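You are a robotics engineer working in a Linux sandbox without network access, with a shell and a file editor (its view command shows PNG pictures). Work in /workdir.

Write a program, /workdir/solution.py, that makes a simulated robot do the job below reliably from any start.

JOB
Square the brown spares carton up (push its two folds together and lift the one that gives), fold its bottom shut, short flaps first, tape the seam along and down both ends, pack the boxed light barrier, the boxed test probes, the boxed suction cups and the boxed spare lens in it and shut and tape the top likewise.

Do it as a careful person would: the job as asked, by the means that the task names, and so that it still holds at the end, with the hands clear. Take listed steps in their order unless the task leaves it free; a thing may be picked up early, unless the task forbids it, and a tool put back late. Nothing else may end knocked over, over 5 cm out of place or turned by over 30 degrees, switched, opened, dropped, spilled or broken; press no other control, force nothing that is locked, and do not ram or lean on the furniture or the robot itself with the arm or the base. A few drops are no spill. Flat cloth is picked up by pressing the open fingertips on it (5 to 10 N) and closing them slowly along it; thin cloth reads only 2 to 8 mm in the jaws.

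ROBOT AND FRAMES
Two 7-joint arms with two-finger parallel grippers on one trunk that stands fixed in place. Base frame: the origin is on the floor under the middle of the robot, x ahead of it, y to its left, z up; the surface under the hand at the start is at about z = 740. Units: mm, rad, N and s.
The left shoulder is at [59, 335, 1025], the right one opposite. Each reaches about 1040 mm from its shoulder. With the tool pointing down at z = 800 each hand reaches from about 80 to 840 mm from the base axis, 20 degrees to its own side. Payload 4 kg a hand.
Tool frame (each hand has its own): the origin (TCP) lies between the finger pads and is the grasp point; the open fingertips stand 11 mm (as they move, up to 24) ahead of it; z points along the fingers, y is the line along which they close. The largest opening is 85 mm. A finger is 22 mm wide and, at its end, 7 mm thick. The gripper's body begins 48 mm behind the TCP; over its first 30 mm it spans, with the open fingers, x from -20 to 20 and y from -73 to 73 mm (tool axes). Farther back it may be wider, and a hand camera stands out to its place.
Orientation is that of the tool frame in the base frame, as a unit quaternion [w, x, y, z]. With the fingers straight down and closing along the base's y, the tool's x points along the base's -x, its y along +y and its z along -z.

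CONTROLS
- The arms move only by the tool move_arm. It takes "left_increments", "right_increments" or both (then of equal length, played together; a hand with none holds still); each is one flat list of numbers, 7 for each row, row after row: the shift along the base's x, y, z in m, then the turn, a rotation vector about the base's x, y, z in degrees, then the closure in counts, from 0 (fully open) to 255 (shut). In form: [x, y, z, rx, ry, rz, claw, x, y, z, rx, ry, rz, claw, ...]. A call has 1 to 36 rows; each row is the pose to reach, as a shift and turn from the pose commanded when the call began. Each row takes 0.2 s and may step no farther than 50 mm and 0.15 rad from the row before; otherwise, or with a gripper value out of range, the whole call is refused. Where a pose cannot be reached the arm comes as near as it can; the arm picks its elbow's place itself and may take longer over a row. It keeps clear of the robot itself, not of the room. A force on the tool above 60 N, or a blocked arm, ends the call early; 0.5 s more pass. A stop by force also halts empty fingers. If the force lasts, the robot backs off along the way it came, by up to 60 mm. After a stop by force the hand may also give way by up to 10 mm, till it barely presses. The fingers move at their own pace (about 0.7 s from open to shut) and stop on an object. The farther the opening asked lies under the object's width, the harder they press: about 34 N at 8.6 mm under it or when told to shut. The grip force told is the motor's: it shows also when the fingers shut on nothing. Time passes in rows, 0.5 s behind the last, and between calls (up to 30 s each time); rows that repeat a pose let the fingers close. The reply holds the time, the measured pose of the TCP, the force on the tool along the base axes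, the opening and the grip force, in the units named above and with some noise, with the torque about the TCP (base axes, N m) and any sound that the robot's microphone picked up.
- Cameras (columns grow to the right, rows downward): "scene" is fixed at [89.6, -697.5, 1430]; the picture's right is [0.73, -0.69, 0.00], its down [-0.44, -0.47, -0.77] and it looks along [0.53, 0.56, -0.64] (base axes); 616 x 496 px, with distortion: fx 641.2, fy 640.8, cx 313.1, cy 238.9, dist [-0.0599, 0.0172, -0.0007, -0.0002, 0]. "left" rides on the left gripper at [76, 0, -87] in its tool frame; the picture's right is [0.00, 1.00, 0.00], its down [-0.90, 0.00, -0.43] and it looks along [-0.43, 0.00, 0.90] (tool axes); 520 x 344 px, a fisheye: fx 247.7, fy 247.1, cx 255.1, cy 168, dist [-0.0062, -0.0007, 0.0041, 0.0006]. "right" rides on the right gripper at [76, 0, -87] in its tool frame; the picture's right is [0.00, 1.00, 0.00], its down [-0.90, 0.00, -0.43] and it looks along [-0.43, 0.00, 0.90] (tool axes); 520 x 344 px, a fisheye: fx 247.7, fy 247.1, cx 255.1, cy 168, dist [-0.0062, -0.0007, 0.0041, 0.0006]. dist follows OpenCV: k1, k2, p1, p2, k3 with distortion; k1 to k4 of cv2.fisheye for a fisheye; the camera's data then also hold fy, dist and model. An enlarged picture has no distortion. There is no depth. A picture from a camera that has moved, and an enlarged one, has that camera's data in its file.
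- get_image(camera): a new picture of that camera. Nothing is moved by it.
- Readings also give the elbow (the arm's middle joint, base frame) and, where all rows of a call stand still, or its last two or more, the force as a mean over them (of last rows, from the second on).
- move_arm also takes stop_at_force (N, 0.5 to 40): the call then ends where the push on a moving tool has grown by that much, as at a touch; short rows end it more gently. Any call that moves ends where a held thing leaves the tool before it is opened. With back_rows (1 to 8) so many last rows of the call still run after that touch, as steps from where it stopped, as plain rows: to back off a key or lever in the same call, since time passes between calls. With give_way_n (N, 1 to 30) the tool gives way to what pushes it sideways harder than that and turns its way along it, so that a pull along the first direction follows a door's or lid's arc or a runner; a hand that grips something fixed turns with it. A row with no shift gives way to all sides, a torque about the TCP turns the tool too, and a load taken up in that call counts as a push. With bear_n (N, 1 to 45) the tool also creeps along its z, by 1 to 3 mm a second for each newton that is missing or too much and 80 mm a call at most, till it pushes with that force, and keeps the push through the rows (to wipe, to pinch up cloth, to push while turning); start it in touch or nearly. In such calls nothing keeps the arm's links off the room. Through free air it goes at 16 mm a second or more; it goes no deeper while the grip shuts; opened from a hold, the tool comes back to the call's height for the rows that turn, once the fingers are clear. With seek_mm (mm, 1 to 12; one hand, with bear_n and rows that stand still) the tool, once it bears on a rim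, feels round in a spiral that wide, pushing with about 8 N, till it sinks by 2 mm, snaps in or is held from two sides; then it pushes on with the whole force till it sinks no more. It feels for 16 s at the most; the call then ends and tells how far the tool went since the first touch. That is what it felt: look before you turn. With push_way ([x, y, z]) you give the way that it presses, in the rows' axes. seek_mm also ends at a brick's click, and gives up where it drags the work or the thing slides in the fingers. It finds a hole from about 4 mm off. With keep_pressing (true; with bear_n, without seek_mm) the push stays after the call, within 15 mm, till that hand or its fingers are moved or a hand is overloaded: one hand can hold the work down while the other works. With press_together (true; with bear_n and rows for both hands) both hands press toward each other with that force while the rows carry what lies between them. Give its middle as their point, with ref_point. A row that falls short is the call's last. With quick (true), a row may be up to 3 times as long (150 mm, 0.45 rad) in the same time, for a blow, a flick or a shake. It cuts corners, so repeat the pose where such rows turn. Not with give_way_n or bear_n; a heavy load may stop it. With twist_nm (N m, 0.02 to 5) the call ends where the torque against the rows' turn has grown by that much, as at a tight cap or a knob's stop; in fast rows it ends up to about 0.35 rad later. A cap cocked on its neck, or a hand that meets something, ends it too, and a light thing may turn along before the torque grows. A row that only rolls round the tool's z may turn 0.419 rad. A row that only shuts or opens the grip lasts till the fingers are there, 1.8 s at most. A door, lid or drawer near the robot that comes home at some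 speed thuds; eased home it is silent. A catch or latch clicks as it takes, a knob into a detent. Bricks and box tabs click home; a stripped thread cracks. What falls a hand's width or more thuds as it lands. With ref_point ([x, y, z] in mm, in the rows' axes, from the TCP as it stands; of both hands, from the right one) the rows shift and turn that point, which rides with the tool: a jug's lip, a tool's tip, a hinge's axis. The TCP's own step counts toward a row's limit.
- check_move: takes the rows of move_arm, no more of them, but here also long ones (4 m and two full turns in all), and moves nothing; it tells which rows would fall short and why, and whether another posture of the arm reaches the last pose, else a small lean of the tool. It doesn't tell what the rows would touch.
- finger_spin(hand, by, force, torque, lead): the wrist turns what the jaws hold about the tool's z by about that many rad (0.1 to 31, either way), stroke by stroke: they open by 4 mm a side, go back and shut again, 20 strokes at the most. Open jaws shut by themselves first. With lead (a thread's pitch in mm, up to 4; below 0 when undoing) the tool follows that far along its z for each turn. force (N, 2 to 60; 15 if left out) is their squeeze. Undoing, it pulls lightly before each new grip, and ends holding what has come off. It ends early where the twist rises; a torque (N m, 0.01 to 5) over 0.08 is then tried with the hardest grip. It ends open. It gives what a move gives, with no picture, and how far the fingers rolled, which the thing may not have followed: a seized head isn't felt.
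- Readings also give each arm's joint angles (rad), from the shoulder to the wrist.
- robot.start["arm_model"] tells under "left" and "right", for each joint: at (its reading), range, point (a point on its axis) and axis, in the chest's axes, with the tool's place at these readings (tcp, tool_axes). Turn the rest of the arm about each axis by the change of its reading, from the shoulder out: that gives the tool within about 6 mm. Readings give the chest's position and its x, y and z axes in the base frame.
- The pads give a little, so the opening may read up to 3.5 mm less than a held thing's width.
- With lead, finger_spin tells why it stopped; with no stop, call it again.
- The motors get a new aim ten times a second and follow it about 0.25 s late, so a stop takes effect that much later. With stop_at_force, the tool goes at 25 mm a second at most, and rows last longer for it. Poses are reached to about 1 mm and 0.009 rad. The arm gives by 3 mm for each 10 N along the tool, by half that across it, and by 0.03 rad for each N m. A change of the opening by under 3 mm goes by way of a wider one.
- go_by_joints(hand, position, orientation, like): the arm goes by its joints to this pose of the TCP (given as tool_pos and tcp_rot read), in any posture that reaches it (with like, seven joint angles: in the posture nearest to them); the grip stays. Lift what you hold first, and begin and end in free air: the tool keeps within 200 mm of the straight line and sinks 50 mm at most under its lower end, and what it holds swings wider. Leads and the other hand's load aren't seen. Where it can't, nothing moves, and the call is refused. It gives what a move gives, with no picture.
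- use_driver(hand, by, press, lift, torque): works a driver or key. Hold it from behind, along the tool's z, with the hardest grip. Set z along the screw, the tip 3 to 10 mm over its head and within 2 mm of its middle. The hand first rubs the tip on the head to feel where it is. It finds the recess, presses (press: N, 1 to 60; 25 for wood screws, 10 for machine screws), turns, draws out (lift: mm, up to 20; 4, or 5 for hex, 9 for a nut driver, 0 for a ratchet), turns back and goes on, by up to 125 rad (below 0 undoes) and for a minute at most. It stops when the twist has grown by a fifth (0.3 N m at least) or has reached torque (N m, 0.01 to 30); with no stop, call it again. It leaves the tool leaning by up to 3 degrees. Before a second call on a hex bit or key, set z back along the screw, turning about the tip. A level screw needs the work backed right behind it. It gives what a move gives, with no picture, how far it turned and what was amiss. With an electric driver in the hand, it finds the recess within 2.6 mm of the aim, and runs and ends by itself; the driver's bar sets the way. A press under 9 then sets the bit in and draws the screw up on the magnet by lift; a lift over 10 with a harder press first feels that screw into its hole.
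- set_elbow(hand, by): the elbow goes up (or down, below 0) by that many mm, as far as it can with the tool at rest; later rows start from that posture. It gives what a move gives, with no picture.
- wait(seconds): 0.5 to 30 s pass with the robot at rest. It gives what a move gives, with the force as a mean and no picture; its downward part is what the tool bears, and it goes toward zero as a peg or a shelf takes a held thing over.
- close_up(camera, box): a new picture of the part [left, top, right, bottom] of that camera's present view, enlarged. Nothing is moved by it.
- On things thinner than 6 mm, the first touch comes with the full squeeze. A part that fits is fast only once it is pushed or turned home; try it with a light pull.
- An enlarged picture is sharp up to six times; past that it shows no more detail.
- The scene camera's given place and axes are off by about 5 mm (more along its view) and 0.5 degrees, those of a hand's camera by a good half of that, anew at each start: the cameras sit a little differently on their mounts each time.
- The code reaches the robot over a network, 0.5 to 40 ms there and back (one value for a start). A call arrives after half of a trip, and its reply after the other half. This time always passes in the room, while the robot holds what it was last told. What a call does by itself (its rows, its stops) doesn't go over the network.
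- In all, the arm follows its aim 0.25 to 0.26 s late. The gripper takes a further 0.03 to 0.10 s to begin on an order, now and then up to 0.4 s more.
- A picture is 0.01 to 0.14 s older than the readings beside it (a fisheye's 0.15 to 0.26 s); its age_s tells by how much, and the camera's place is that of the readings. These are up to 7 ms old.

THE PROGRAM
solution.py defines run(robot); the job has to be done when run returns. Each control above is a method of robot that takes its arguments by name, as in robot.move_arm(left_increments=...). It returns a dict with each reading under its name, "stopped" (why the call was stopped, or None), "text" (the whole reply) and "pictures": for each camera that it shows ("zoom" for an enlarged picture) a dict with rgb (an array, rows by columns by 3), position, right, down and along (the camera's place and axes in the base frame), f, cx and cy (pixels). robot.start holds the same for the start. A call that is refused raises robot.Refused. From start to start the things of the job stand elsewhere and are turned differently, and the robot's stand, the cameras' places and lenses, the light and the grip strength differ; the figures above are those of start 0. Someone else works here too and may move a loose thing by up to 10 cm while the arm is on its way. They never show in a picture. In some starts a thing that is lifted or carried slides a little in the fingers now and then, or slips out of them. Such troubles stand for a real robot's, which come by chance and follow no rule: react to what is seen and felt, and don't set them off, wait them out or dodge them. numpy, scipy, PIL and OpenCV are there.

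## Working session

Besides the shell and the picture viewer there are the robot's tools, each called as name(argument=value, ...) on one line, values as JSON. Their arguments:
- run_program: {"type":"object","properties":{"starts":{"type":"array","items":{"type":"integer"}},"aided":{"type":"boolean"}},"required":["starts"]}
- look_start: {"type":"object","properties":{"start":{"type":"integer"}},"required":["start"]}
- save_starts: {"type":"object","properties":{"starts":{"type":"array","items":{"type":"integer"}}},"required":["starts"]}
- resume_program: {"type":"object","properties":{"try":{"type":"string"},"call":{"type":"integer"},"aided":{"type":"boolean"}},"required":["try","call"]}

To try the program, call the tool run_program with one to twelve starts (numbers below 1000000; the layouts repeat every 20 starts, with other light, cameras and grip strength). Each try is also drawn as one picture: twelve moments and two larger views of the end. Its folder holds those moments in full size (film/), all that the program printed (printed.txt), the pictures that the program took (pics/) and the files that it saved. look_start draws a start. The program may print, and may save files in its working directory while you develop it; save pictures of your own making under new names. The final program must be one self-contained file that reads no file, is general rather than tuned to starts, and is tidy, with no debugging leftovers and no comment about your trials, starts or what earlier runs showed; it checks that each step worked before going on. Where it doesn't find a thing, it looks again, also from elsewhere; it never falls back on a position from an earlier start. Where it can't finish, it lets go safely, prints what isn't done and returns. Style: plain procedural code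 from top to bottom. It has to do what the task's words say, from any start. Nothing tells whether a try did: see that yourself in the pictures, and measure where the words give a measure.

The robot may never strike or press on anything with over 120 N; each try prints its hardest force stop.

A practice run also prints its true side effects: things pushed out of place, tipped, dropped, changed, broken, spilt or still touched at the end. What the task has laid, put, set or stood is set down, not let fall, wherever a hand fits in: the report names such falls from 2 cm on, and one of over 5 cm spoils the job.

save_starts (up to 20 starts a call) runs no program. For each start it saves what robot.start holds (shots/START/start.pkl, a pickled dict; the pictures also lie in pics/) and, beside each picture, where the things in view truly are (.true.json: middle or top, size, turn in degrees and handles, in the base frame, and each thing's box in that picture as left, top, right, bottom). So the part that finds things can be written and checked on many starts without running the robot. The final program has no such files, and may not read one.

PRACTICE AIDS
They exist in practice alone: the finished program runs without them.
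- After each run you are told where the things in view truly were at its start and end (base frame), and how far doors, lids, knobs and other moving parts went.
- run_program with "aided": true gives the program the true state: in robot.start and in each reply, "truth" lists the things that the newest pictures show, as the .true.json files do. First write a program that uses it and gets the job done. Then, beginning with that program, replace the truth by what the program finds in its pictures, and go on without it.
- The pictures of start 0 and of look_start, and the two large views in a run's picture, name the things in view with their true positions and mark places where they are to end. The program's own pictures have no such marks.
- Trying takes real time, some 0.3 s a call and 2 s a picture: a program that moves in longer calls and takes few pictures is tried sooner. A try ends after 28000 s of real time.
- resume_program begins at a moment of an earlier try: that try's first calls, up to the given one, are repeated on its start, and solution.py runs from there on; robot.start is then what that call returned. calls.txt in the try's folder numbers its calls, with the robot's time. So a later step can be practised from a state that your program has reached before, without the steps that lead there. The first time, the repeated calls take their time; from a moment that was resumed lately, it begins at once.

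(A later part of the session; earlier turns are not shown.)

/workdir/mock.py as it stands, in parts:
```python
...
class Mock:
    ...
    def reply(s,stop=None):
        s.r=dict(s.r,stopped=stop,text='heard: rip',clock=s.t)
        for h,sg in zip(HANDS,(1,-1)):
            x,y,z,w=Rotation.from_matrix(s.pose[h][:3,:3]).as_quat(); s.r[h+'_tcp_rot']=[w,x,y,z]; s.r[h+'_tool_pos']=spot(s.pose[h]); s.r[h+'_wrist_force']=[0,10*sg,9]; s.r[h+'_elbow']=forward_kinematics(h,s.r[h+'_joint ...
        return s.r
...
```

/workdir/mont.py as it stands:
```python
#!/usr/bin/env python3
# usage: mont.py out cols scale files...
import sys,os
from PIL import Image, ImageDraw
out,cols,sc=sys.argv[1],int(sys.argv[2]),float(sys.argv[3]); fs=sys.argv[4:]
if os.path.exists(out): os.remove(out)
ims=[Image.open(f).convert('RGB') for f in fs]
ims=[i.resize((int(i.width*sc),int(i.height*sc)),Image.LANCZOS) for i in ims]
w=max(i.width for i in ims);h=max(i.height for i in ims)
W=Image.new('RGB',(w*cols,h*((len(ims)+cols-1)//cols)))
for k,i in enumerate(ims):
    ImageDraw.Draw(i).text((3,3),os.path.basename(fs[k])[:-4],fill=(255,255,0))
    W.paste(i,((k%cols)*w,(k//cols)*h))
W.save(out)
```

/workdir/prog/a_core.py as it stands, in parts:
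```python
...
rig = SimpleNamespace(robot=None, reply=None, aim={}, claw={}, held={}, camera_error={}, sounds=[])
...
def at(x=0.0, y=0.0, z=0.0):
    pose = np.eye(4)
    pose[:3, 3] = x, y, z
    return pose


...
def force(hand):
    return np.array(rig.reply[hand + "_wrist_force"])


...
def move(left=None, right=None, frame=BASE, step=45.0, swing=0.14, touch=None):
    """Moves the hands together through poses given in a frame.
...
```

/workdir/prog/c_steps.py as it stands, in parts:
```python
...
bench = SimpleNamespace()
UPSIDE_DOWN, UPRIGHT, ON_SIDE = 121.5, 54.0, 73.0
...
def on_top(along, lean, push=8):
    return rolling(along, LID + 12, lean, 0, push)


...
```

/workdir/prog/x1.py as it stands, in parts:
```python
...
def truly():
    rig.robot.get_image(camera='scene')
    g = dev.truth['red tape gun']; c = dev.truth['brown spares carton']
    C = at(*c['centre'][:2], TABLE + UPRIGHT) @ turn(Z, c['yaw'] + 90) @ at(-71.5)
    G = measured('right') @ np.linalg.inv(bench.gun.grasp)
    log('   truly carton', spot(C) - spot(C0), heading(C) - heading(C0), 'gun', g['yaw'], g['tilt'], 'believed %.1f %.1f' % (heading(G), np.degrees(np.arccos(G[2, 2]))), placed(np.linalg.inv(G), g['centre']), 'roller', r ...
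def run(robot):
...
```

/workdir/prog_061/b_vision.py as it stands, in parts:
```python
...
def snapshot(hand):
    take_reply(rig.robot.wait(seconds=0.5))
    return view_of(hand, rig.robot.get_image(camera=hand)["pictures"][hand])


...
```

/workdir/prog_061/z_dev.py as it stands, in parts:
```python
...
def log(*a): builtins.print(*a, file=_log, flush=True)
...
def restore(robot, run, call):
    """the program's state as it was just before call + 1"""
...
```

```bash
cd /workdir; sed -n 481,920p prog/c_steps.py
```

```text
def right_on_short(angle, gap=0.0):
    """The open right hand astride the right short flap, its outer finger on the flap."""
    return at(*placed(short_flap(-1, angle), (-12, -3 - gap, 53))) @ aimed(-Z, X) @ at(0, -42.5, -11)


def left_pinching(angle, gap=0.0):
    return long_flap(1, angle) @ at(1.5, 92, 54) @ aimed((0, -1, -0.15), -Z) @ at(z=-gap)


def right_on_long(angle, gap=0.0):
    radius = np.interp(angle, [0, 100], [60, 42])
    return (at(*placed(long_flap(-1, angle), (-3 - gap, -25, radius))) @ aimed(-Z, X)
            @ at(-11 * np.clip((90 - angle) / 20, -1, 1), 0, -11))


def left_on_long(angle, gap=0.0):
    """The half-open left hand with its far finger on the far flap; it ends astride the seam."""
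    radius = np.interp(angle, [20, 97], [58, 42])
    return at(*placed(long_flap(1, angle), (3 + gap, 75, radius)) - 28 * X) @ from_left(55) @ at(-11, 0, -20)


def fold_short_flaps(carton):
    """Folds both short flaps and leaves the right hand holding them down."""
    set_opening("left", 60)
    set_opening("right", 85)
    left, right = left_on_short(0, 25), right_on_short(0, 20)
    fly(carton @ at(0, 30, 110) @ left, carton @ at(z=70) @ right)
    stages = [(angle, min(angle, 49)) for angle in sweep(0, 95, 7)]
    stages += [(95, angle) for angle in sweep(49, 97, 7)[1:]]
    move([left] + [left_on_short(angle) for angle, _ in stages],
         [right] + [right_on_short(angle) for _, angle in stages], carton, step=[30] + [9] * len(stages))
    state('shorts')  #dev
    expect(l=85, r=85)  #dev
    set_opening("left", 64)
    move([at(0, 10, 25) @ left_on_short(95), at(0, 70, 45) @ left_on_short(95)], frame=carton, step=[10, 30])


def fold_long_flaps(carton):
    """Folds the long flaps over the held short ones, and leaves the left hand holding them down."""
    set_opening("left", 50)
    move([left_pinching(0, 70), left_pinching(0, 30), left_pinching(0)], frame=carton, step=[45, 30, 10])
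    grip("left", 0)
    state('pinched')  #dev
    move([left_pinching(angle) for angle in sweep(0, 52, 6)[1:]], frame=carton)
    state('52')  #dev
    expect(b=45)  #dev

    near = right_on_long(0, 20)
    path = [np.linalg.inv(carton) @ at(z=95) @ rig.aim["right"], at(z=40) @ near, near]
    path += [right_on_long(angle) for angle in sweep(0, 100, 6)]
    move(right=path, frame=carton, step=[25, 45, 45] + [8] * (len(path) - 3))
    state('near')  #dev

    move([left_pinching(angle) for angle in (46, 40, 34)], frame=carton)
    grip("left", 28)
    move(left_pinching(32, 60), frame=carton, step=12)
    set_opening("left", 55)
    path = [at(z=50) @ left_pinching(32, 60), at(z=30) @ left_on_long(20, 20), left_on_long(20, 20)]
    path += [left_on_long(angle) for angle in sweep(20, 97, 6)] + [at(z=-7) @ left_on_long(97)]
    move(path, frame=carton, step=[45] * 3 + [8] * (len(path) - 3))
    state('shut')  #dev
    move(right=[at(z=30) @ right_on_long(100), at(0, -60, 170) @ right_on_long(100)], frame=carton, step=[10, 45])
    state('held')  #dev
    expect(b=80, f=80)  #dev


def check_long_flaps(middle):
    carton = bench.carton
    carton.shape, carton.form = standing_carton(middle + LID), (90,)
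    fly(right=carton.pose @ eye((0, -30, middle + LID), 260, X))
    if not refit(snapshot("right"), carton):
        raise Failure("the long flaps are not down")


def shut(middle):
    """Folds the flaps of the upper end, with the carton's middle at a height over the table."""
    carton = bench.carton
    dev.end = 'b' if middle > 100 else 't'  #dev
    look_down_on_carton(middle + 121)
    fold_short_flaps(carton.pose @ at(z=middle))
    carton.shape, carton.form = half_shut_carton(middle), ()
    move(carton.pose @ eye((0, 0, middle + 10), 380, Y, (0, -1, -1)))
    if not refit(snapshot("left"), carton):
        raise Failure("the short flaps are not down")
    fold_long_flaps(carton.pose @ at(z=middle))
    check_long_flaps(middle)


# ---------------------------------------------------------------- taping

# The gun's frame: x from the handle to the roller, y to the blade's side, z up as it lies.
ROLLER = np.array([141.5, -50.5, 29])
GUN_GRASP = at(-55, -17, 31) @ aimed((sin(42), 0, -cos(42)), -X)
GUN_TAPE = [(x, y, 29) for x, y in ((141, -50), (120, -48), (100, -46), (80, -44), (35, -44), (10, -38))]
GUN_OUTLINE = [block(140, 26, 0, -85, -17), block(112, 112, 0, 35, 10), block(80, 80, 0, 115, -25)]


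def look_at_gun():
    set_opening("right", 85)
    locate("right", bench.gun, lambda pose: eye(placed(pose, (-35, 0, 50)), 240, unit((1, -6, 0))))


def gun_near(pose, distance, degrees):
    return apart(bench.gun.pose, pose) < distance and abs(wrapped(heading(bench.gun.pose) - heading(pose))) < degrees


def handy_place(pose):
    """The nearest free place for the gun at which the right arm can take it without folding up."""
    hand = [block(70, 40, 0, -175, -17), block(50, 130, 0, -95, -17)]
    changes = sorted(np.mgrid[0:150:10, 0:-50:-10, 0:35:5].reshape(3, -1).T, key=lambda change: abs(change) @ (1, 1, 3))
    for x, y, yaw in changes:
        place = at(x, y) @ pose @ at(35, 10) @ turn(Z, yaw) @ at(-35, -10)
        if (np.linalg.norm(from_shoulder("right", place @ GUN_GRASP)) > 272
                and bench.free[filled([placed(place, part) for part in GUN_OUTLINE + hand]) > 0].all()):
            log('   handy', x, y, yaw)  #dev
            return place
    raise Failure("there is no room to take the tape gun")


def grip_gun(grasp):
    """Comes down on the gun's handle and shuts the fingers; returns whether they hold it."""
    tool = bench.gun.pose @ grasp
    set_opening("right", 52)
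    fly(right=at(z=65) @ tool)
    move(right=tool, step=5, touch=8)
    if apart(rig.aim["right"], tool) < 7:
        grip("right", 0)
        if 17 < opening("right") < 27:
            hold("right", bench.gun)
            bench.gun.grasp = grasp
            return True
    leave_gun()
    return False


def leave_gun():
    release("right", 52)
    move(right=[at(z=40) @ rig.aim["right"], at(z=90) @ rig.aim["right"]], step=[15, 25])


def set_gun_down(place):
    tool = place @ bench.gun.grasp
    travel("right", within_reach("right", at(z=250) @ tool))
    move(right=at(z=35) @ tool, step=30)
    move(right=at(z=-8) @ tool, step=5, touch=5)
    bench.gun.pose = place
    leave_gun()
    state('gun down'); joints()  #dev


def lift_gun():
    move(right=[at(z=40) @ rig.aim["right"], within_reach("right", at(z=250) @ rig.aim["right"])], step=[10, 45])
    state('gun up'); joints()  #dev


def shift_gun(goal):
    """Takes the gun's handle from above and slides the gun to a pose, or carries it there if that is far."""
    start = bench.gun.pose
    grasp = min((at(-45, -17, 31) @ aimed(-Z, camera) for camera in (X, -X)),
                key=lambda grasp: max(strain("right", pose @ grasp) for pose in (start, goal)))
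    if not grip_gun(grasp):
        return
    if gun_near(goal, 160, 40):
        move(right=[at(z=1) @ pose @ grasp for pose in (start, goal)], step=12, swing=0.05)
        bench.gun.pose = goal
        leave_gun()
    else:
        lift_gun()
        set_gun_down(goal)
    state('shifted')  #dev


def take_gun():
    handy = handy_place(bench.gun.home)
    for _ in range(6):
        with suppress(Slipped):
            if np.linalg.norm(from_shoulder("right", bench.gun.pose @ GUN_GRASP)) < 260 or not gun_near(handy, 40, 15):
                shift_gun(handy)
            elif grip_gun(GUN_GRASP):
                lift_gun()
                return
        look_at_gun()
    raise Failure("the tape gun can't be picked up")


def return_gun():
    """Leaves the gun where it lay."""
    gun = bench.gun
    for _ in range(5):
        with suppress(Slipped):
            if "right" in rig.held:
                set_gun_down(gun.pose)
            look_at_gun()
            if gun_near(gun.home, 20, 10):
                return
            shift_gun(gun.home)
    raise Failure("the tape gun can't be put back")


def rolling(along, height, lean, facing=0.0, push=0.0):
    """The tool's pose with the roller's axle at a place in the seam's plane.

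    lean is the handle's angle and facing that of the carton's face, both from the vertical toward
    the right. The hand goes as much farther as the gun gives when it pushes on that face.
    """
    give = push * np.array([0.45 * cos(facing - lean), -1.35 * sin(facing - lean), 0])
    return at(0, along, height) @ turn(X, lean) @ rotated(np.c_[-Z, -Y, -X]) @ at(*give - ROLLER) @ bench.gun.grasp


def on_top(along, lean, push=8):
    return rolling(along, LID + 12, lean, 0, push)


def on_wall(side, height, lean, push=6):
    return rolling(side * 115, height, lean, -side * 90, push)


def round_edge(side, slope, lean, push=5):
    return rolling(side * (99 + 16 * sin(slope)), LID - 4 + 16 * cos(slope), lean, -side * slope, push)


def roll(carton, poses, **options):
    """Moves the gun while the left hand holds the carton."""
    loosen("left")
    move(np.linalg.inv(carton) @ rig.aim["left"] @ at(z=1), poses, carton, **options)


def check_gun(carton):
    """Holds the gun up before the left camera and finds how far it has tipped in the fingers."""
    move(right=rolling(-190, 105, 42), frame=carton)
    view = snapshot("left")

    def match(grasp):
        gun = measured("right") @ np.linalg.inv(grasp)
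        return tape_contrast(view, placed(gun, GUN_TAPE), gun[:3, 2]).mean()

    grasp = max((GUN_GRASP @ turn(Y, angle) for angle in sweep(-20, 20, 0.5)), key=match)
    log('   gun tipped %.1f match %.2f' % (np.degrees(rotation_between(grasp, GUN_GRASP))[1], match(grasp))); dev_gun()  #dev
    if match(grasp) > 0.25:
        bench.gun.grasp = grasp


def tape_runs():
    """Whether the tape was heard to unwind since the last question, and has not torn since."""
    sounds, rig.sounds = [sound for sound in rig.sounds if sound in ("rip", "snap")], []
    dev.heard = 0  #dev
    return sounds[-1:] == ["rip"]


def start_tape(carton, weight):
    """Sticks the tape on the right wall and rolls up it and over the edge to the middle of the seam.

    Returns the carton's frame as it was felt on the way, or None if the tape did not hold.
    """
    swing_elbow("right", 95)
    roll(carton, [rolling(-135, -10, 42)] + [on_wall(-1, -5, 42)] * 3, step=[45, 5, 5, 5])
    carton = press("right", carton[:3, 1], 7, 0.8, weight) @ carton
    tape_runs()
    roll(carton, on_wall(-1, 32, 42), step=5)
    state('start')  #dev
    if not tape_runs():
        return None
    path = [round_edge(-1, slope, slope * 0.6 - 12) for slope in sweep(90, 0, 7.5)]
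    roll(carton, path[:9], step=6)
    swing_elbow("right", 80)
    roll(carton, path[9:] + [on_top(-78, -12)] * 3, step=6)
    state('corner')  #dev
    carton = press("right", -Z, 8, 0.5, weight) @ carton
    swing_elbow("right", 60)
    tape_runs()
    roll(carton, on_top(15, -10), step=9)
    state('middle')  #dev
    return carton if tape_runs() else None


def steadying(lift):
    """The left hand behind the gun, reaching over the carton from its far side."""
    return at(40, -15, LID + lift) @ turn(Z, -40) @ from_left(55) @ at(-11, 0, -20)


def change_hold(carton, felt):
    """The left hand lets the gun pass and takes hold behind it, with its elbow out of the right arm's way."""
    joints('middle')  #dev
    first = np.linalg.inv(carton) @ rig.aim["left"]
    loosen("left")
    move([at(z=33) @ first, at(40, 70, 53) @ first, at(110, 145) @ steadying(60)], frame=carton, step=[8, 30, 45])
    set_opening("left", 56)
    travel("left", rig.aim["left"], 55)
    swing_elbow("right", 42)
    move(right=on_top(80, -30), frame=felt, step=9)
    state('alone')  #dev
    move([steadying(25), steadying(0), at(y=8) @ steadying(-21)], frame=carton, step=[45, 7, 7])
    swing_elbow("right", 15)
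    state('steady'); joints()  #dev


def tape_last_wall(carton, weight):
    """Rolls over the last edge and down the left wall, and tears the tape off there."""
    path = [at(y=8 * sin(slope) ** 2) @ round_edge(1, slope, -30 - slope / 4, 8 - slope / 30) for slope in sweep(0, 90, 10)]
    carton, path = carton @ at(y=8), [at(y=-8) @ pose for pose in path]
    roll(carton, path + [on_wall(1, 40, -53)] * 3, step=5)
    state('edge')  #dev
    for height in (26, 10, -4, -10):
        carton = press("right", -carton[:3, 1], 6, 0.9, weight) @ carton
        roll(carton, [on_wall(1, height, -53)] * 2, step=5)
        state('last wall')  #dev
    roll(carton, [rolling(150, -5, -50), rolling(175, 50, -25), rolling(175, 140, -20)], step=[9, 20, 20])
    state('torn'); joints()  #dev


def run_tape(carton):
    """Runs one strip up the right end, along the seam and down the left end, while the left hand holds the flaps."""
    travel("right", carton @ rolling(-190, 105, 42), 30)
    move(at(z=-13) @ left_on_long(97), frame=carton)
    for _ in range(4):
        check_gun(carton)
        weight = force("right")
        felt = start_tape(carton, weight)
        if felt is not None:
            break
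        move(right=at(*-25 * carton[:3, 1] + 25 * Z) @ rig.aim["right"], step=10)
    else:
        raise Failure("the tape does not stick")
    log('   felt', spot(felt) - spot(carton), weight)  #dev
    change_hold(carton, felt)
    tape_last_wall(felt, weight)
    loosen("left")
    move([steadying(25), at(110, 245) @ steadying(200)], frame=carton, step=[8, 45])
    state('free', 'scene')  #dev
    for pose in (rolling(0, 135, 10), rolling(-190, 130, 40)):
        swing_elbow("right", 42)
        move(right=pose, frame=carton)
        joints('over')  #dev
    swing_elbow("right", 15)


def is_taped(middle):
    """Looks at the carton from above and from both ends: the strip has to show all along the seam and down each end."""
    views = [look_down_on_carton(middle + LID)]
    carton = bench.carton.pose @ at(z=middle)
    on_ends = []
    for hand in ("right", "left"):
        side = side_of(hand)
        set_opening(hand, 85)
        go_to_look(**{hand: carton @ eye((0, side * 103, 30), 240, side * Y, (0, -side, -1))})
        views.append(snapshot(hand))
        end = placed(carton, [(0, side * 103, LID - depth) for depth in (14, 24, 34)])
        on_ends.append(tape_contrast(views[-1], end, carton[:3, 0]))
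        log('   tape', hand, (tape_contrast(views[-1], placed(carton, [(0, side * 103, LID - depth) for depth in range(10, 90, 5)]), carton[:3, 0]) * 100).round().astype(int))  #dev
        park(hand)
    seam = placed(carton, [(0, along, LID) for along in range(-80, 90, 16)])
    on_seam = np.max([tape_contrast(view, seam, carton[:3, 0]) for view in views], axis=0)
    log('   tape top', (on_seam * 100).round().astype(int))  #dev
    return min(on_seam.min(), np.min(on_ends)) > 0.12


def holds_flaps(middle):
    return apart(rig.aim["left"], bench.carton.pose @ at(z=middle) @ left_on_long(97)) < 25


def tape(middle):
    """Tapes the upper seam, whose flaps the left hand holds; a strip that falls short gets another one over it."""
    park("right")
    look_at_gun()
    bench.gun.home = bench.gun.pose
    for _ in range(4):
        carton = bench.carton.pose @ at(z=middle)
        if not holds_flaps(middle):
            set_opening("left", 55)
            fly(carton @ at(z=40) @ left_on_long(97))
            move(at(z=-7) @ left_on_long(97), frame=carton, step=8)
        take_gun()
        try:
            run_tape(carton)
        except Failure as trouble:
            log('   TROUBLE', trouble); state('trouble', 'scene')  #dev
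            back_off("right")
            if not holds_flaps(middle):
                back_off("left")
                park("left")
            with suppress(Slipped):
                move(right=within_reach("right", at(z=TABLE + middle + 330 - spot(rig.aim["right"])[2]) @ rig.aim["right"]))
        if holds_flaps(middle):
            return_gun()
            check_long_flaps(middle)
        else:
            return_gun()
            park(*HANDS)
            if is_taped(middle):
                return
            log('   NOT TAPED')  #dev
        look_at_gun()
    raise Failure("the tape does not go on")


# ---------------------------------------------------------------- the job

def let_go():
    """Puts down what the hands hold and takes them out of the way, as far as that can be done."""
    with suppress(Failure, rig.robot.Refused):
        if (force("left") - force("right"))[1] > 16:
            move(*[at(z=-110) @ rig.aim[hand] for hand in HANDS], step=5, touch=5)
        back_off(*HANDS)
    with suppress(Failure, rig.robot.Refused):
        if "left" in rig.held:
            put_box_down(rig.held["left"], rig.held["left"].pose)
        park("left")
    with suppress(Failure, rig.robot.Refused):
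        if "right" in rig.held:
            move(right=within_reach("right", at(z=max(1150 - spot(rig.aim["right"])[2], 0)) @ rig.aim["right"]))
            return_gun()
        park("right")


def run(robot):
    connect(robot)
    list_things()
    steps = [("find the things", find_things),
             ("square the carton up", square_up),
             ("fold the bottom shut", lambda: shut(UPSIDE_DOWN)),
             ("tape the bottom", lambda: tape(UPSIDE_DOWN)),
             ("turn the carton over", turn_over),
             ("pack the boxes", pack),
             ("fold the top shut", lambda: shut(UPRIGHT)),
             ("tape the top", lambda: tape(UPRIGHT))]
    for index, (name, step) in enumerate(steps):
        try:
            log('STEP', name)  #dev
            step()
        except (Failure, robot.Refused) as trouble:
            state('FAILED', 'scene'); joints(str(trouble)[:200])  #dev
            let_go()
            print(f"Stopped: {trouble}. Not done: {', '.join(name for name, _ in steps[index:])}.")
            return
    park(*HANDS)
    print("The carton is packed, shut and taped.")
```

```bash
cd /workdir; cat prog/b_vision.py; cat sum.sh res.sh g1.py
```

```text
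# ---------------------------------------------------------------- seeing

# A thing's frame lies on the table under its middle. Its shape is a list of convex parts.
MAP_CORNER, MAP_CELLS, CELL = np.array([100.0, -840.0]), (200, 340), 4.0
FINGER_ROW = 185


def block(length, width, height, x=0.0, y=0.0, bottom=0.0):
    return np.array([(x + a * length / 2, y + b * width / 2, z)
                     for a in (-1, 1) for b in (-1, 1) for z in (bottom, height)])


def colour_masks(rgb):
    """Tells the pixels apart by their colour, taking the teal table as the reference."""
    red, green, blue = np.log(cv2.GaussianBlur(np.float32(rgb), (0, 0), 0.6) + 4).transpose(2, 0, 1)
    red, blue, light = red - green, blue - green, green - 5.1
    teal = (red < -0.25) & (abs(blue) < 0.14) & (light > -1)
    if teal.sum() > 3000:
        red, blue, light = [layer - np.median(layer[teal]) for layer in (red, blue, light)]
        red -= 0.42
    grey = (abs(red) < 0.17) & (abs(blue) < 0.13)
    dark = (grey & (light < -0.55)) | (light < -2.3)
    dark[FINGER_ROW:] |= grown(grown(dark[FINGER_ROW:], -2), 11) > 0
    orange = (red > 0.25) & (blue < -0.6) & (light > -0.9)
    masks = {"table": (red < -0.22) & (abs(blue) < 0.15),
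             "brown": (red > 0.04) & (red > -0.3 * blue) & (red - blue > 0.25) & ~orange,
             "orange": orange,
             "red": (red > 0.55) & (blue > -0.4),
             "print": (red > 0.36) & (blue > -0.35),
             "blue": blue > 0.18,
             "yellow": (blue < -0.35) & (red > -0.14) & (red < -0.3 * blue),
             "green": (blue < -0.2) & (red < -0.14),
             "white": grey,
             "seen": True}
    masks["ground"] = masks["table"] | masks["brown"]
    return {name: mask & ~dark for name, mask in masks.items()}


def view_of(hand, picture):
    axes = np.array([picture["right"], picture["down"], picture["along"]])
    position = np.array(picture["position"]) + measured(hand)[:3, :3] @ rig.camera_error[hand]
    return SimpleNamespace(picture=picture, axes=axes, position=position, masks=colour_masks(picture["rgb"]))


def sampled(view, layers, points):
    """What some layers of a fisheye's picture show at a grid of points in space."""
    rays = (points - view.position) @ view.axes.T
    radius = np.hypot(rays[..., 0], rays[..., 1]) + 1e-9
    angle = np.minimum(np.arctan2(radius, rays[..., 2]), 1.4)
    picture = view.picture
    scale = angle * np.polyval([*picture["dist"][::-1], 1], angle ** 2) / radius
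    columns = np.float32(picture["f"] * scale * rays[..., 0] + picture["cx"])
    rows = np.float32(picture["fy"] * scale * rays[..., 1] + picture["cy"])
    return [cv2.remap(np.float32(layer), columns, rows, cv2.INTER_LINEAR) for layer in layers]


def level_grid(height, corner, cells, cell):
    xs, ys = np.meshgrid(*[corner[axis] + cell * np.arange(cells[axis]) for axis in (0, 1)])
    return np.stack([xs, ys, np.full_like(xs, height)], -1)


def from_above(view, names, height, corner=MAP_CORNER, cells=MAP_CELLS, cell=CELL):
    """Colour masks of a view as maps of a level plane: columns along x, rows along y."""
    return sampled(view, [view.masks[name] for name in names], level_grid(height, corner, cells, cell))


def steepness(view, height=TABLE, corner=MAP_CORNER, cells=MAP_CELLS, cell=CELL):
    """A map of how steeply a view looks down on a level plane, 1 at the most."""
    rays = level_grid(height, corner, cells, cell) - view.position
    return np.float32(-rays[..., 2] / np.linalg.norm(rays, axis=-1))


def map_points(mask):
    return MAP_CORNER + CELL * np.argwhere(mask)[:, ::-1]


def filled(outlines, corner=MAP_CORNER, cells=MAP_CELLS, cell=CELL):
    """A map on which the convex hulls of some sets of points are filled."""
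    canvas = np.zeros(cells[::-1], np.uint8)
    for points in outlines:
        hull = cv2.convexHull(np.int32(np.round((points[:, :2] - corner) / cell * 16)))
        cv2.fillConvexPoly(canvas, hull, 1, shift=4)
    return canvas


def grown(mask, cells):
    size = 2 * abs(int(cells)) + 1
    disc = cv2.getStructuringElement(cv2.MORPH_ELLIPSE, (size, size))
    return (cv2.dilate if cells > 0 else cv2.erode)(np.uint8(mask), disc)


def search(views, colour, backdrop, parts, region):
    """The pose within a region of the map at which a thing's outline matches its colour best."""
    height = TABLE + max(part[:, 2].max() for part in parts)
    own, table, seen = np.sum([steepness(view) ** 8 * from_above(view, (colour, backdrop, "seen"), height)
                               for view in views], axis=0)
    own, table = own / np.maximum(seen, 0.005), table / np.maximum(seen, 0.005)
    reach = int(max(np.hypot(part[:, 0], part[:, 1]).max() for part in parts) / CELL) + 6
    best, pose = -1.0, None
    for yaw in range(-180, 180, 10):
        inside = filled([placed(turn(Z, yaw), part) for part in parts], -reach * CELL, (2 * reach + 1,) * 2)
        around = grown(inside, 6) - grown(inside, 1)
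        match = (cv2.filter2D(own, -1, np.float32(inside / inside.sum() - around / around.sum()))
                 * cv2.filter2D(table, -1, np.float32(around / around.sum())) * region)
        row, column = np.unravel_index(match.argmax(), match.shape)
        if match[row, column] > best:
            best, pose = match[row, column], at(*(MAP_CORNER + CELL * np.array([column, row])), TABLE) @ turn(Z, yaw)
    return pose


def fit(view, colour, shape, guess, form=()):
    """Fits a thing's silhouette to a view, starting from a guess at its pose.

    shape gives the thing's parts; its arguments, if any, are fitted too, starting from form.
    The answer's quality, from 0 to 1, tells how well the silhouette's edge follows the colour's.
    """
    height = TABLE + max(part[:, 2].max() for part in shape(*form))

    def pose_at(values):
        return at(*values[:2]) @ guess @ turn(Z, values[2])

    def silhouette(values):
        rays = [placed(pose_at(values), part) - view.position for part in shape(*values[3:])]
        return [view.position + ray * (height - view.position[2]) / ray[:, 2:] for ray in rays]

    values = np.array([0.0, 0.0, 0.0, *form])
    extent = np.vstack(silhouette(values))[:, :2]
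    cell = max(np.ptp(extent, axis=0).max() / 300, 0.5)
    window = extent.min(0) - 60, tuple(np.int32((np.ptp(extent, axis=0) + 120) / cell)), cell
    own, table, seen = from_above(view, (colour, "table", "seen"), height, *window)
    weight = (own - table - 0.25 * (seen - own - table)) * steepness(view, height, *window) ** 3
    for spread in (10, 2):
        values = minimize(lambda values: -cv2.sumElems(weight * filled(silhouette(values), *window))[0], values,
                          method="Nelder-Mead",
                          options={"initial_simplex": np.r_[[values], values + spread * np.eye(len(values))],
                                   "xatol": 0.15, "fatol": np.inf}).x
    inside = filled(silhouette(values), *window)
    near, far = np.array([0.008, 0.033]) * np.linalg.norm(spot(guess) - view.position) / cell
    inner, outer = grown(inside, -near) - grown(inside, -far), grown(inside, far) - grown(inside, near)
    quality = (own * inner).sum() / max((seen * inner).sum(), 0.6 * inner.sum(), 1) - (own * outer).sum() / max(outer.sum(), 1)
    return SimpleNamespace(pose=pose_at(values), form=values[3:], quality=quality, score=(weight * inside).sum() * cell ** 2)


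def share_of(view, colour, part, pose):
    """How much of a part's top shows a colour."""
    window = spot(pose)[:2] - 200, (200, 200), 2.0
    mask, = from_above(view, [colour], spot(pose)[2] + part[:, 2].max(), *window)
    return mask[filled([placed(pose, part)], *window) > 0].mean()


def tape_contrast(view, points, across):
    """How much more orange a view is on a band of the tape's width, through some points, than beside it."""
    offsets = np.arange(-41, 42, 2)
    grid = points[:, None] + offsets[:, None] * across
    red, _, blue = np.log(np.array(sampled(view, view.picture["rgb"].transpose(2, 0, 1), grid)) + 8)
    return (red - blue)[:, abs(offsets) < 24].mean(axis=1) - (red - blue)[:, abs(offsets) > 24].mean(axis=1)


def flat_carton():
    return [block(241, 337, 8)]


def lying_carton(angle):
    """The carton on a long wall, its short walls at an angle to the table."""
    return [np.r_[block(242, 205, 0, y=70 * cos(angle)),
                  block(242, 205, 0, y=-70 * cos(angle)) + (6 + 140 * abs(sin(angle))) * Z]]


def standing_carton(height):
    def shape(angle):
        return [np.vstack([block(0, 205, height, side * 72.5 * sin(angle), side * 70 * cos(angle)) for side in (1, -1)])]
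    return shape


def half_shut_carton(middle):
    """The standing carton with its short flaps down and its long flaps up."""
    return lambda: [block(145, 205, middle + 49), *[block(3, 198, middle + 121, side * 71) for side in (1, -1)]]


def tape_gun():
    """The gun's red parts: the hub of its roll, and its handle."""
    hub = np.array([(35.5 + 35.5 * cos(angle), 10.8 + 35.5 * sin(angle), 55) for angle in range(0, 360, 15)])
    return [hub, block(128, 21, 42, -88, -17, 16)]


# ---------------------------------------------------------------- finding things

CAMERA = at(76, 0, -87) @ turn(Y, -11.5)


def eye(point, distance, camera, gaze=-Z):
    """The tool's pose that has a point in the middle of the view that the fingers leave free."""
    return at(*point) @ aimed(gaze, camera) @ at(z=-distance) @ np.linalg.inv(CAMERA)


def go_to_look(**goals):
    """Takes hands as near to their viewpoints as they come."""
    try:
        fly(**{hand: within_reach(hand, goal) for hand, goal in goals.items()})
    except OutOfReach:
        pass


def snapshot(hand):
    take_reply(rig.robot.wait(seconds=0.5))
    return view_of(hand, rig.robot.get_image(camera=hand)["pictures"][hand])


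def survey(hands, shift=0):
    """Views of the table from high above."""
    views = []
    for hand in hands:
        set_opening(hand, 85)
    for x, tilt in ((390, 0), (530, 25)):
        go_to_look(**{hand: at(x, (170 if hand == "left" else -400) + shift, 1130) @ turn(Y, -tilt) @ aimed(-Z, X)
                      for hand in hands})
        views += [snapshot(hand) for hand in hands]
    return views


def refit(view, thing):
    """Updates a thing's pose from a view if it is seen well there."""
    found = fit(view, thing.colour, thing.shape, thing.pose, thing.form)
    dev_fit(thing, found, view)  #dev
    if found.quality > 0.5:
        thing.pose, thing.form = found.pose, found.form
    return found.quality > 0.5


def seek(views, thing):
    """Sets a thing's pose to its best match in some views; of two like ends, the one nearer its old turn."""
    pose = search(views, thing.colour, "ground" if thing.fallen else "table", thing.shape(*thing.form), bench.region)
    reversed_ = thing is not bench.gun and abs(wrapped(heading(pose) - heading(thing.pose))) > 90
    thing.pose = pose @ turn(Z, 180 * reversed_)


def locate(hand, thing, viewpoint):
    """Looks at a thing from a viewpoint, a function of its pose, until it is seen where it was expected."""
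    shifts = [0, -150 * side_of(hand), 100 * side_of(hand)]
    for _ in range(7):
        go_to_look(**{hand: viewpoint(thing.pose)})
        view, expected = snapshot(hand), thing.pose
        if not refit(view, thing):
            seek([view], thing)
            if not refit(view, thing):
                if not shifts:
                    break
                thing.pose = expected
                seek(survey([hand], shifts.pop(0)), thing)
                continue
        if apart(thing.pose, expected) < 25 and abs(wrapped(heading(thing.pose) - heading(expected))) < 15:
            return view
    raise Failure(f"the {thing.name} is not found")


def calibrate(hand, thing):
    """Finds how far a hand's camera sits from its given place by looking at one thing from two sides."""
    top = max(part[:, 2].max() for part in thing.shape()) * Z
    for _ in range(3):
        equations, places = [], []
        for camera in (-Y, Y):
            locate(hand, thing, lambda pose: eye(spot(pose) + top, 240, camera))
            equations.append(np.c_[np.eye(2), -measured(hand)[:2, :2]])
            places.append(spot(thing.pose)[:2])
        error = np.linalg.lstsq(np.vstack(equations), np.hstack(places), rcond=None)[0][2:]
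        log('   calibrated', hand, error)  #dev
        if np.abs(error).max() < 10:
            rig.camera_error[hand] = np.r_[error, 0]
            return
#!/bin/bash
# usage: [R=run] [S=start] [T=tail] [G=grep] sum.sh : logs without the routine lines
cd /workdir; n=${R:+$(printf %03d $R)}; n=${n:-$(ls runs | tail -1 | cut -c1-3)}
for d in $(ls -d runs/${n}_start${S:-*}); do
echo "=== $d $(date +%T) $(tail -1 $d/calls.txt)"
grep -vE "q9.00|as much as was asked|^   (print|room|press|calibrated|touch)|^(pressed|gripped|put down|squeezed|down|pinched|near|shut|alone) |fit .* q(0.[7-9]|1.0)" $d/log.txt | grep -E "${G:-.}" | tail -n ${T:-200} | sed -E 's/ +/ /g; s/\[ /[/g; s/approached as far as the arm can: //; s/\(1 is at the shoulder\)//; s/the commanded pose is now the measured one//; s/([0-9])\.[0-9]([] ])/\1\2/g; s/([0-9])\.([] ])/\1\2/g' | cut -c1-${W:-170}
grep -v "^The carton" $d/printed.txt | tail -n 1 | cut -c1-150
done
#!/bin/bash
# usage: [R=run] [S=start] [T=tail] [G=grep] res.sh [npics cols scale] : logs of a run (default the last)
cd /workdir; n=${R:+$(printf %03d $R)}; n=${n:-$(ls runs | tail -1 | cut -c1-3)}
for d in $(ls -d runs/${n}_start${S:-*}); do
echo "=== $d $(date +%T) $(tail -1 $d/calls.txt)"; cat $d/log.txt 2>/dev/null | grep -E "${G:-.}" | tail -n ${T:-200} | sed -E 's/ +/ /g; s/\[ /[/g' | cut -c1-${W:-200}; tail -n 1 $d/printed.txt | cut -c1-300
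done
[ -n "$1" ] && ./mont.py v/a.png ${2:-3} ${3:-0.8} $(ls $d/pics/*.png | tail -$1)
true
import sys,re,glob
exec(open('/workdir/kin.py').read()); src=open('/workdir/prog/z_dev.py').read(); exec(src[src.index('def load_calls'):src.index('def bench_state')])
def tip(r,g):
    T=pose_in(r,'right'); best=None
    def err(a):
        G=T@np.linalg.inv(GUN_GRASP@turn(Y,a))
        return ((np.degrees(np.arccos(G[2,2]))-g['tilt'])/.5)**2+(wrapped(heading(G)-g['yaw'])*np.hypot(*G[:2,0])/.7)**2+((placed(np.linalg.inv(G),g['centre'])[2]-29)/.7)**2
    return min(np.arange(-15,15,.1),key=err)
for d in sorted(sum([glob.glob('runs/'+a+'*') for a in sys.argv[1:]],[])):
    out=[]; last=None
    for n,k,kw,r,*s in load_calls(d):
        if 'right_tool_pos' in r: last=r
        g=[t for t in r.get('truth') or [] if t['name']=='red tape gun']
        if last and k=='get_image' and g and s and g[0]['centre'][2]>850 and 'grasp' in s[0]['things']['tape gun']:
            b=s[0]['things']['tape gun']['grasp']; b=np.degrees(rotation_between(b,GUN_GRASP))[1]
            out.append('%s%d %.1f'%(kw['camera'][0],n,-tip(last,g[0]))+('(b%.1f)'%b if kw['camera']=='scene' else ''))
    print(d[5:],' | '.join(out))
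```

```bash
cd /workdir; cp prog/x1.py prog/x3.py; python3 - <<'E'
s=open('prog/x1.py').read()
s=s[:s.index('def run(robot)')]+'''def run(robot):
    global C0
    restore(robot, '062_start113', 370)
    carton = C0 = bench.carton.pose @ at(z=UPRIGHT)
    truly()
    snapshot('right'); snapshot('left')
    move(right=at(z=40) @ rig.aim['right'], step=10)
    truly()
    snapshot('right')
'''
open('prog/x1.py','w').write(s)
E
./mk.sh a_core.py b_vision.py c_steps.py z_dev.py x1.py; ls runs/062_start113/pics | grep right | grep png | tr '\n' ' '; python3 g1.py 062
```

```text
000_right.png 009_right.png 016_right.png 021_right.png 027_right.png 046_right.png 066_right.png 081_right.png 118_right.png 143_right.png 149_right.png 163_right.png 221_right.png 228_right.png 232_right.png 242_right.png 357_right.png 382_right.png 388_right.png 448_right.png 456_right.png 461_right.png 473_right.png 535_right.png 540_right.png 545_right.png 609_right.png 614_right.png 619_right.png 677_right.png 682_right.png 687_right.png 062_start108 l181 0.4 | l190 0.2 | l200 0.9 | s232 0.3(b0.5) | l415 0.5 | s447 -2.7(b0.0)
062_start113 l147 4.1 | s173 -0.1(b2.0) | l357 5.1 | s389 -1.4(b3.0) | l442 3.3 | l450 3.1 | l458 3.4 | l467 3.0 | s476 3.3(b1.5) | l513 3.7 | l521 3.9 | l529 3.7 | l538 3.8 | s548 3.9(b2.0) | l585 4.2 | l592 4.3 | l599 4.2 | l607 4.0 | s615 4.3(b3.0)
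062_start115 l163 -0.1 | l171 -0.1 | s201 -0.2(b0.0)
062_start116 l134 0.2 | l142 0.4 | s172 -0.9(b0.5) | l356 -0.1 | s384 -1.8(b0.5)
062_start118 l184 0.2 | s212 -3.0(b0.0) | l395 0.6 | s427 -2.9(b0.0)
062_start127 l153 0.1 | s181 -1.8(b-0.5) | l364 0.0 | s394 -2.2(b-0.5)
```

resume_program(try="062_start113", call=370, aided=true)

```text
start 113: the program ran to its end; ended at 876 s after 9 calls; force stops 0; side effects: sp carton front top is still touched; sp gun is still touched; picture: runs/070_start113/film.png
truly, at the start (base frame, mm): brown spares carton middle [437.0, -36.0, 742.0], turned -99.0 degrees; boxed light barrier middle [398.0, 217.0, 756.0], turned -121.0 degrees; brown spares carton inside top [393.0, -29.0, 813.0], turned -99.0 degrees; boxed test probes middle [505.0, 209.0, 753.0], turned 63.0 degrees; boxed suction cups middle [536.0, 292.0, 757.0], turned -175.0 degrees; boxed spare lens middle [603.0, 203.0, 760.0], turned -148.0 degrees; cream tape roll middle [650.0, 400.0, 764.0], turned -90.0 degrees; brown spares carton left wall middle [442.0, -7.0, 748.0], turned to 2.0 degrees (shut 90.0, open 0.0); cream tape roll middle [380.0, 410.0, 764.0], turned -90.0 degrees; brown spares carton left top flap middle [523.0, -19.0, 748.0], turned to 0.0 degrees (shut 90.0, open 0.0); brown spares carton front top flap middle [522.0, -50.0, 742.0], turned to 0.0 degrees (shut 90.0, open 0.0); brown spares carton back wall middle [416.0, -175.0, 751.0], turned to 178.0 degrees (shut 90.0, open 0.0); brown spares carton back top flap middle [501.0, -188.0, 751.0], turned to 0.0 degrees (shut 90.0, open 0.0); brown spares carton left bottom flap middle [360.0, 6.0, 748.0], turned to 0.0 degrees (shut 90.0, open 0.0); brown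 spares carton front bottom flap middle [352.0, -23.0, 742.0], turned to 0.0 degrees (shut 90.0, open 0.0); brown spares carton right wall middle [411.0, -204.0, 744.0], turned to 2.0 degrees (shut 90.0, open 0.0)
truly, at the end (base frame, mm): brown spares carton middle [530.0, -133.0, 792.0], turned -82.0 degrees; brown spares carton front top flap middle [495.0, -138.0, 843.0], turned to 90.3 degrees (shut 90.0, open 0.0); brown spares carton right top flap middle [469.0, -210.0, 839.0], turned to 89.9 degrees (shut 90.0, open 0.0); brown spares carton back top flap middle [424.0, -152.0, 843.0], turned to 90.3 degrees (shut 90.0, open 0.0); red tape gun middle [440.0, -41.0, 1042.0], turned -89.0 degrees; brown spares carton left top flap middle [451.0, -79.0, 839.0], turned to 89.9 degrees (shut 90.0, open 0.0); brown spares carton right wall middle [474.0, -246.0, 792.0], turned to 88.5 degrees (shut 90.0, open 0.0); brown spares carton back wall middle [389.0, -157.0, 792.0], turned to 91.5 degrees (shut 90.0, open 0.0); brown spares carton left wall middle [445.0, -44.0, 792.0], turned to 88.5 degrees (shut 90.0, open 0.0); leaflet middle [803.0, -29.0, 873.0], turned -86.0 degrees
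truly, parts that move: brown spares carton left wall turns from 90 (shut) to 0 (open) degrees: 2 at the start, 2 to 88.5 on the way, 88.5 at the end; brown spares carton left top flap turns from 90 (shut) to 0 (open) degrees: 0 at the start, 0 to 90 on the way, 89.9 at the end; brown spares carton front top flap turns from 90 (shut) to 0 (open) degrees: 0 at the start, 0 to 90.3 on the way, 90.3 at the end; brown spares carton back wall turns from 90 (shut) to 0 (open) degrees: 178 at the start, 91.5 to 178 on the way, 91.5 at the end; brown spares carton back top flap turns from 90 (shut) to 0 (open) degrees: 0 at the start, 0 to 90.3 on the way, 90.3 at the end; brown spares carton left bottom flap turns from 90 (shut) to 0 (open) degrees: 0 at the start, 0 to 0 on the way, 0 at the end; brown spares carton front bottom flap turns from 90 (shut) to 0 (open) degrees: 0 at the start, 0 to 0 on the way, 0 at the end; brown spares carton right wall turns from 90 (shut) to 0 (open) degrees: 2 at the start, 2 to 88.5 on the way, 88.5 at the end
```

```bash
cd /workdir; ./res.sh 3 2 1.3; ls runs/070_start113/pics
```

```text
=== runs/070_start113 15:16:54 379 876.3 s get_image
 truly carton [-0. 3.8 0. ] -0.4326880299367648 gun -90.0 87 believed -82.4 89.6 [1.5 0.6 31.8] roller [-2.7 78.6 63.2]
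 truly carton [-0. 3.8 0. ] -0.4326880299367648 gun -89.0 87 believed -81.6 89.9 [1.8 0.6 32.2] roller [-1.5 78.1 101.5]
419_scene.json
419_scene.png
421_right.json
421_right.png
423_left.json
423_left.png
425_scene.json
425_scene.png
427_right.json
427_right.png
```

View /workdir/v/a.png

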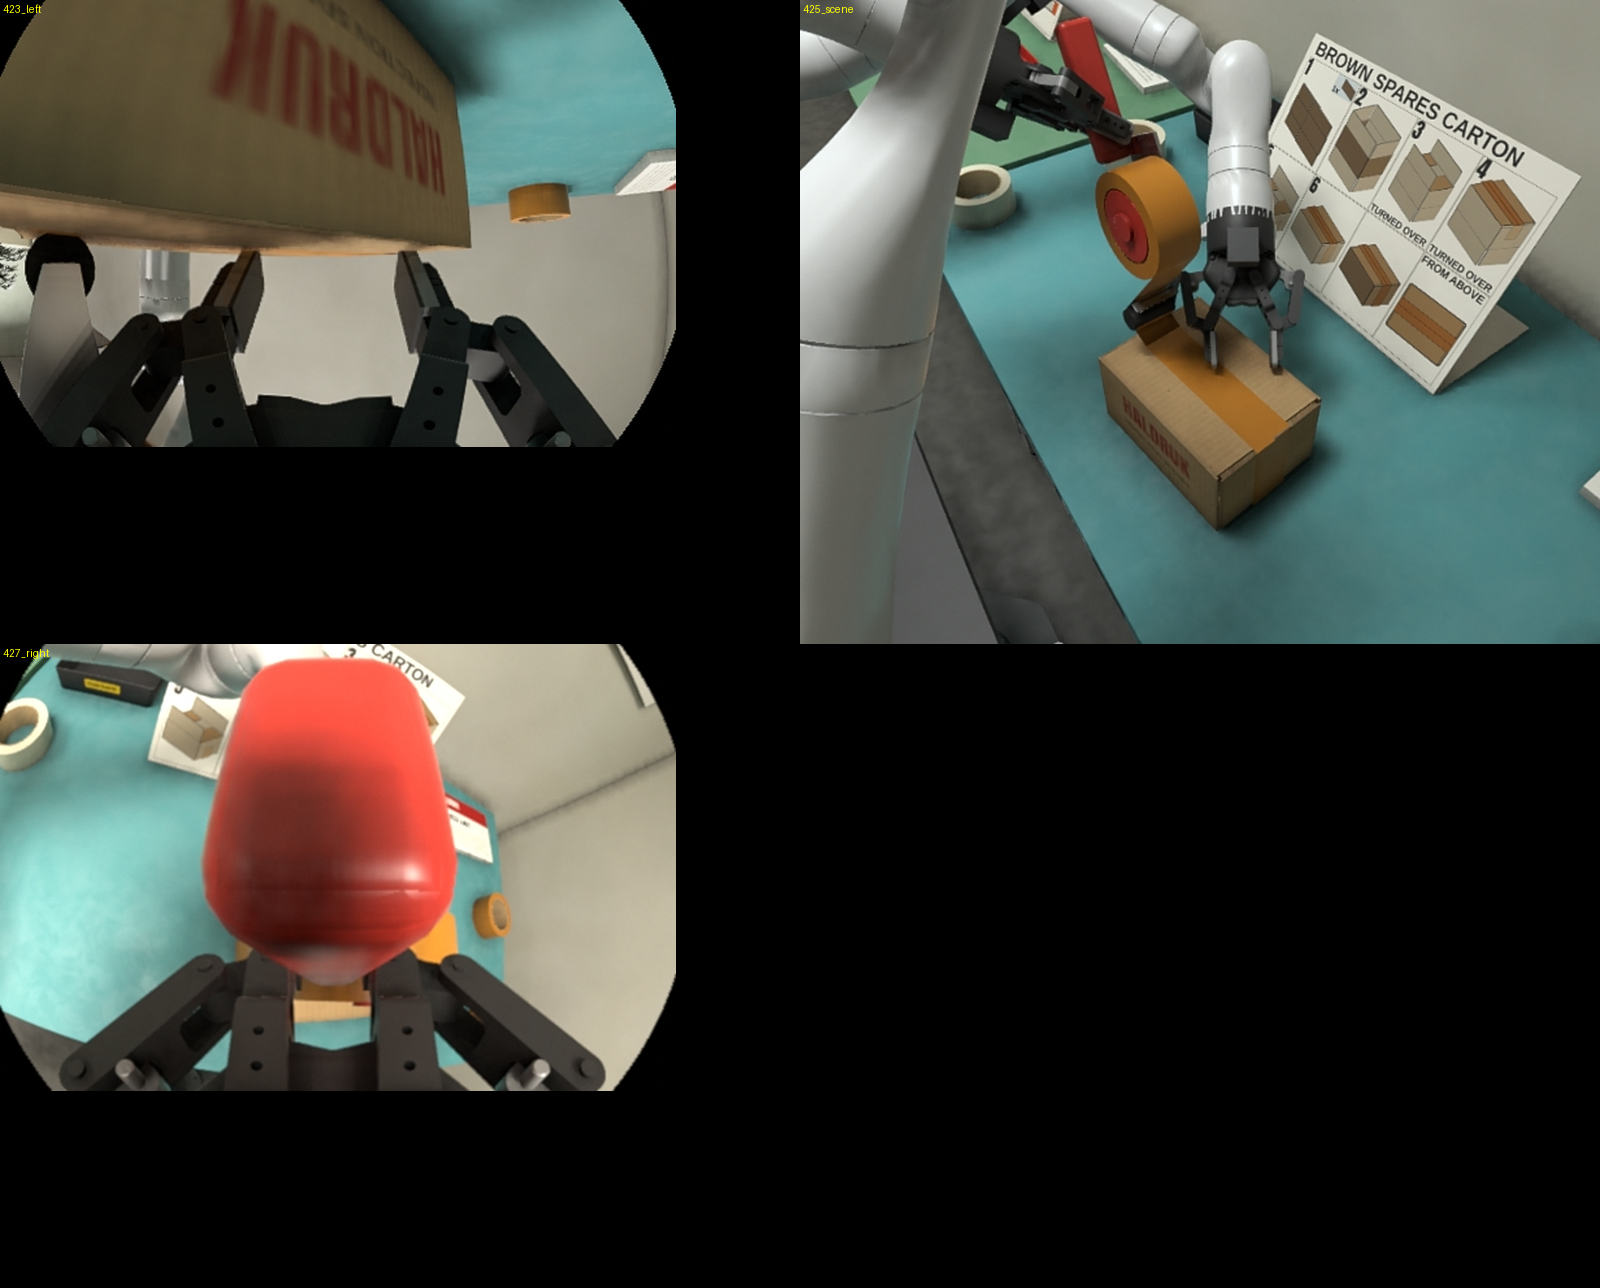

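```bash
cd /workdir; python3 - <<'E'
s=open('prog/x1.py').read()
s=s[:s.index('def run(robot)')]+'''def run(robot):
    global C0
    restore(robot, '062_start113', 370)
    carton = C0 = bench.carton.pose @ at(z=UPRIGHT)
    move(right=on_top(55, -25), frame=carton, step=5)
    for dx in (0, 8, 16, 24, 8, -8, -16, -24, -32, -40):
        move(right=[at(dx) @ on_top(55, -25)] * 3, frame=carton, step=4)
        log(dx, force('right'), rig.reply['right_moment'])
        snapshot('right'); truly()
'''
open('prog/x1.py','w').write(s)
E
./mk.sh a_core.py b_vision.py c_steps.py z_dev.py x1.py
```

```text
(no output)
```

resume_program(try="062_start113", call=370, aided=true)

```text
start 113: the program ran to its end; ended at 899 s after 41 calls; force stops 0; side effects: sp carton front top is still touched; sp gun is still touched; picture: runs/071_start113/film.png
truly, at the start (base frame, mm): brown spares carton middle [437.0, -36.0, 742.0], turned -99.0 degrees; boxed light barrier middle [398.0, 217.0, 756.0], turned -121.0 degrees; brown spares carton inside top [393.0, -29.0, 813.0], turned -99.0 degrees; boxed test probes middle [505.0, 209.0, 753.0], turned 63.0 degrees; boxed suction cups middle [536.0, 292.0, 757.0], turned -175.0 degrees; boxed spare lens middle [603.0, 203.0, 760.0], turned -148.0 degrees; cream tape roll middle [650.0, 400.0, 764.0], turned -90.0 degrees; brown spares carton left wall middle [442.0, -7.0, 748.0], turned to 2.0 degrees (shut 90.0, open 0.0); cream tape roll middle [380.0, 410.0, 764.0], turned -90.0 degrees; brown spares carton left top flap middle [523.0, -19.0, 748.0], turned to 0.0 degrees (shut 90.0, open 0.0); brown spares carton front top flap middle [522.0, -50.0, 742.0], turned to 0.0 degrees (shut 90.0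, open 0.0); brown spares carton back wall middle [416.0, -175.0, 751.0], turned to 178.0 degrees (shut 90.0, open 0.0); brown spares carton back top flap middle [501.0, -188.0, 751.0], turned to 0.0 degrees (shut 90.0, open 0.0); brown spares carton left bottom flap middle [360.0, 6.0, 748.0], turned to 0.0 degrees (shut 90.0, open 0.0); brown spares carton front bottom flap middle [352.0, -23.0, 742.0], turned to 0.0 degrees (shut 90.0, open 0.0); brown spares carton right wall middle [411.0, -204.0, 744.0], turned to 2.0 degrees (shut 90.0, open 0.0)
truly, at the end (base frame, mm): brown spares carton middle [530.0, -132.0, 792.0], turned -82.0 degrees; brown spares carton front top flap middle [495.0, -138.0, 843.0], turned to 90.3 degrees (shut 90.0, open 0.0); brown spares carton right top flap middle [469.0, -210.0, 839.0], turned to 90.0 degrees (shut 90.0, open 0.0); red tape gun middle [402.0, -82.0, 1006.0], turned -105.0 degrees; brown spares carton back top flap middle [424.0, -152.0, 843.0], turned to 90.2 degrees (shut 90.0, open 0.0); brown spares carton left top flap middle [451.0, -79.0, 839.0], turned to 90.0 degrees (shut 90.0, open 0.0); brown spares carton right wall middle [475.0, -246.0, 792.0], turned to 88.4 degrees (shut 90.0, open 0.0); brown spares carton back wall middle [389.0, -157.0, 792.0], turned to 91.6 degrees (shut 90.0, open 0.0); brown spares carton left wall middle [445.0, -44.0, 792.0], turned to 88.4 degrees (shut 90.0, open 0.0); leaflet middle [803.0, -29.0, 873.0], turned -86.0 degrees
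truly, parts that move: brown spares carton left wall turns from 90 (shut) to 0 (open) degrees: 2 at the start, 2 to 88.5 on the way, 88.4 at the end; brown spares carton left top flap turns from 90 (shut) to 0 (open) degrees: 0 at the start, 0 to 90 on the way, 90 at the end; brown spares carton front top flap turns from 90 (shut) to 0 (open) degrees: 0 at the start, 0 to 90.4 on the way, 90.3 at the end; brown spares carton back wall turns from 90 (shut) to 0 (open) degrees: 178 at the start, 91.5 to 178 on the way, 91.6 at the end; brown spares carton back top flap turns from 90 (shut) to 0 (open) degrees: 0 at the start, 0 to 90.3 on the way, 90.2 at the end; brown spares carton left bottom flap turns from 90 (shut) to 0 (open) degrees: 0 at the start, 0 to 0 on the way, 0 at the end; brown spares carton front bottom flap turns from 90 (shut) to 0 (open) degrees: 0 at the start, 0 to 0 on the way, 0 at the end; brown spares carton right wall turns from 90 (shut) to 0 (open) degrees: 2 at the start, 2 to 88.5 on the way, 88.4 at the end
```

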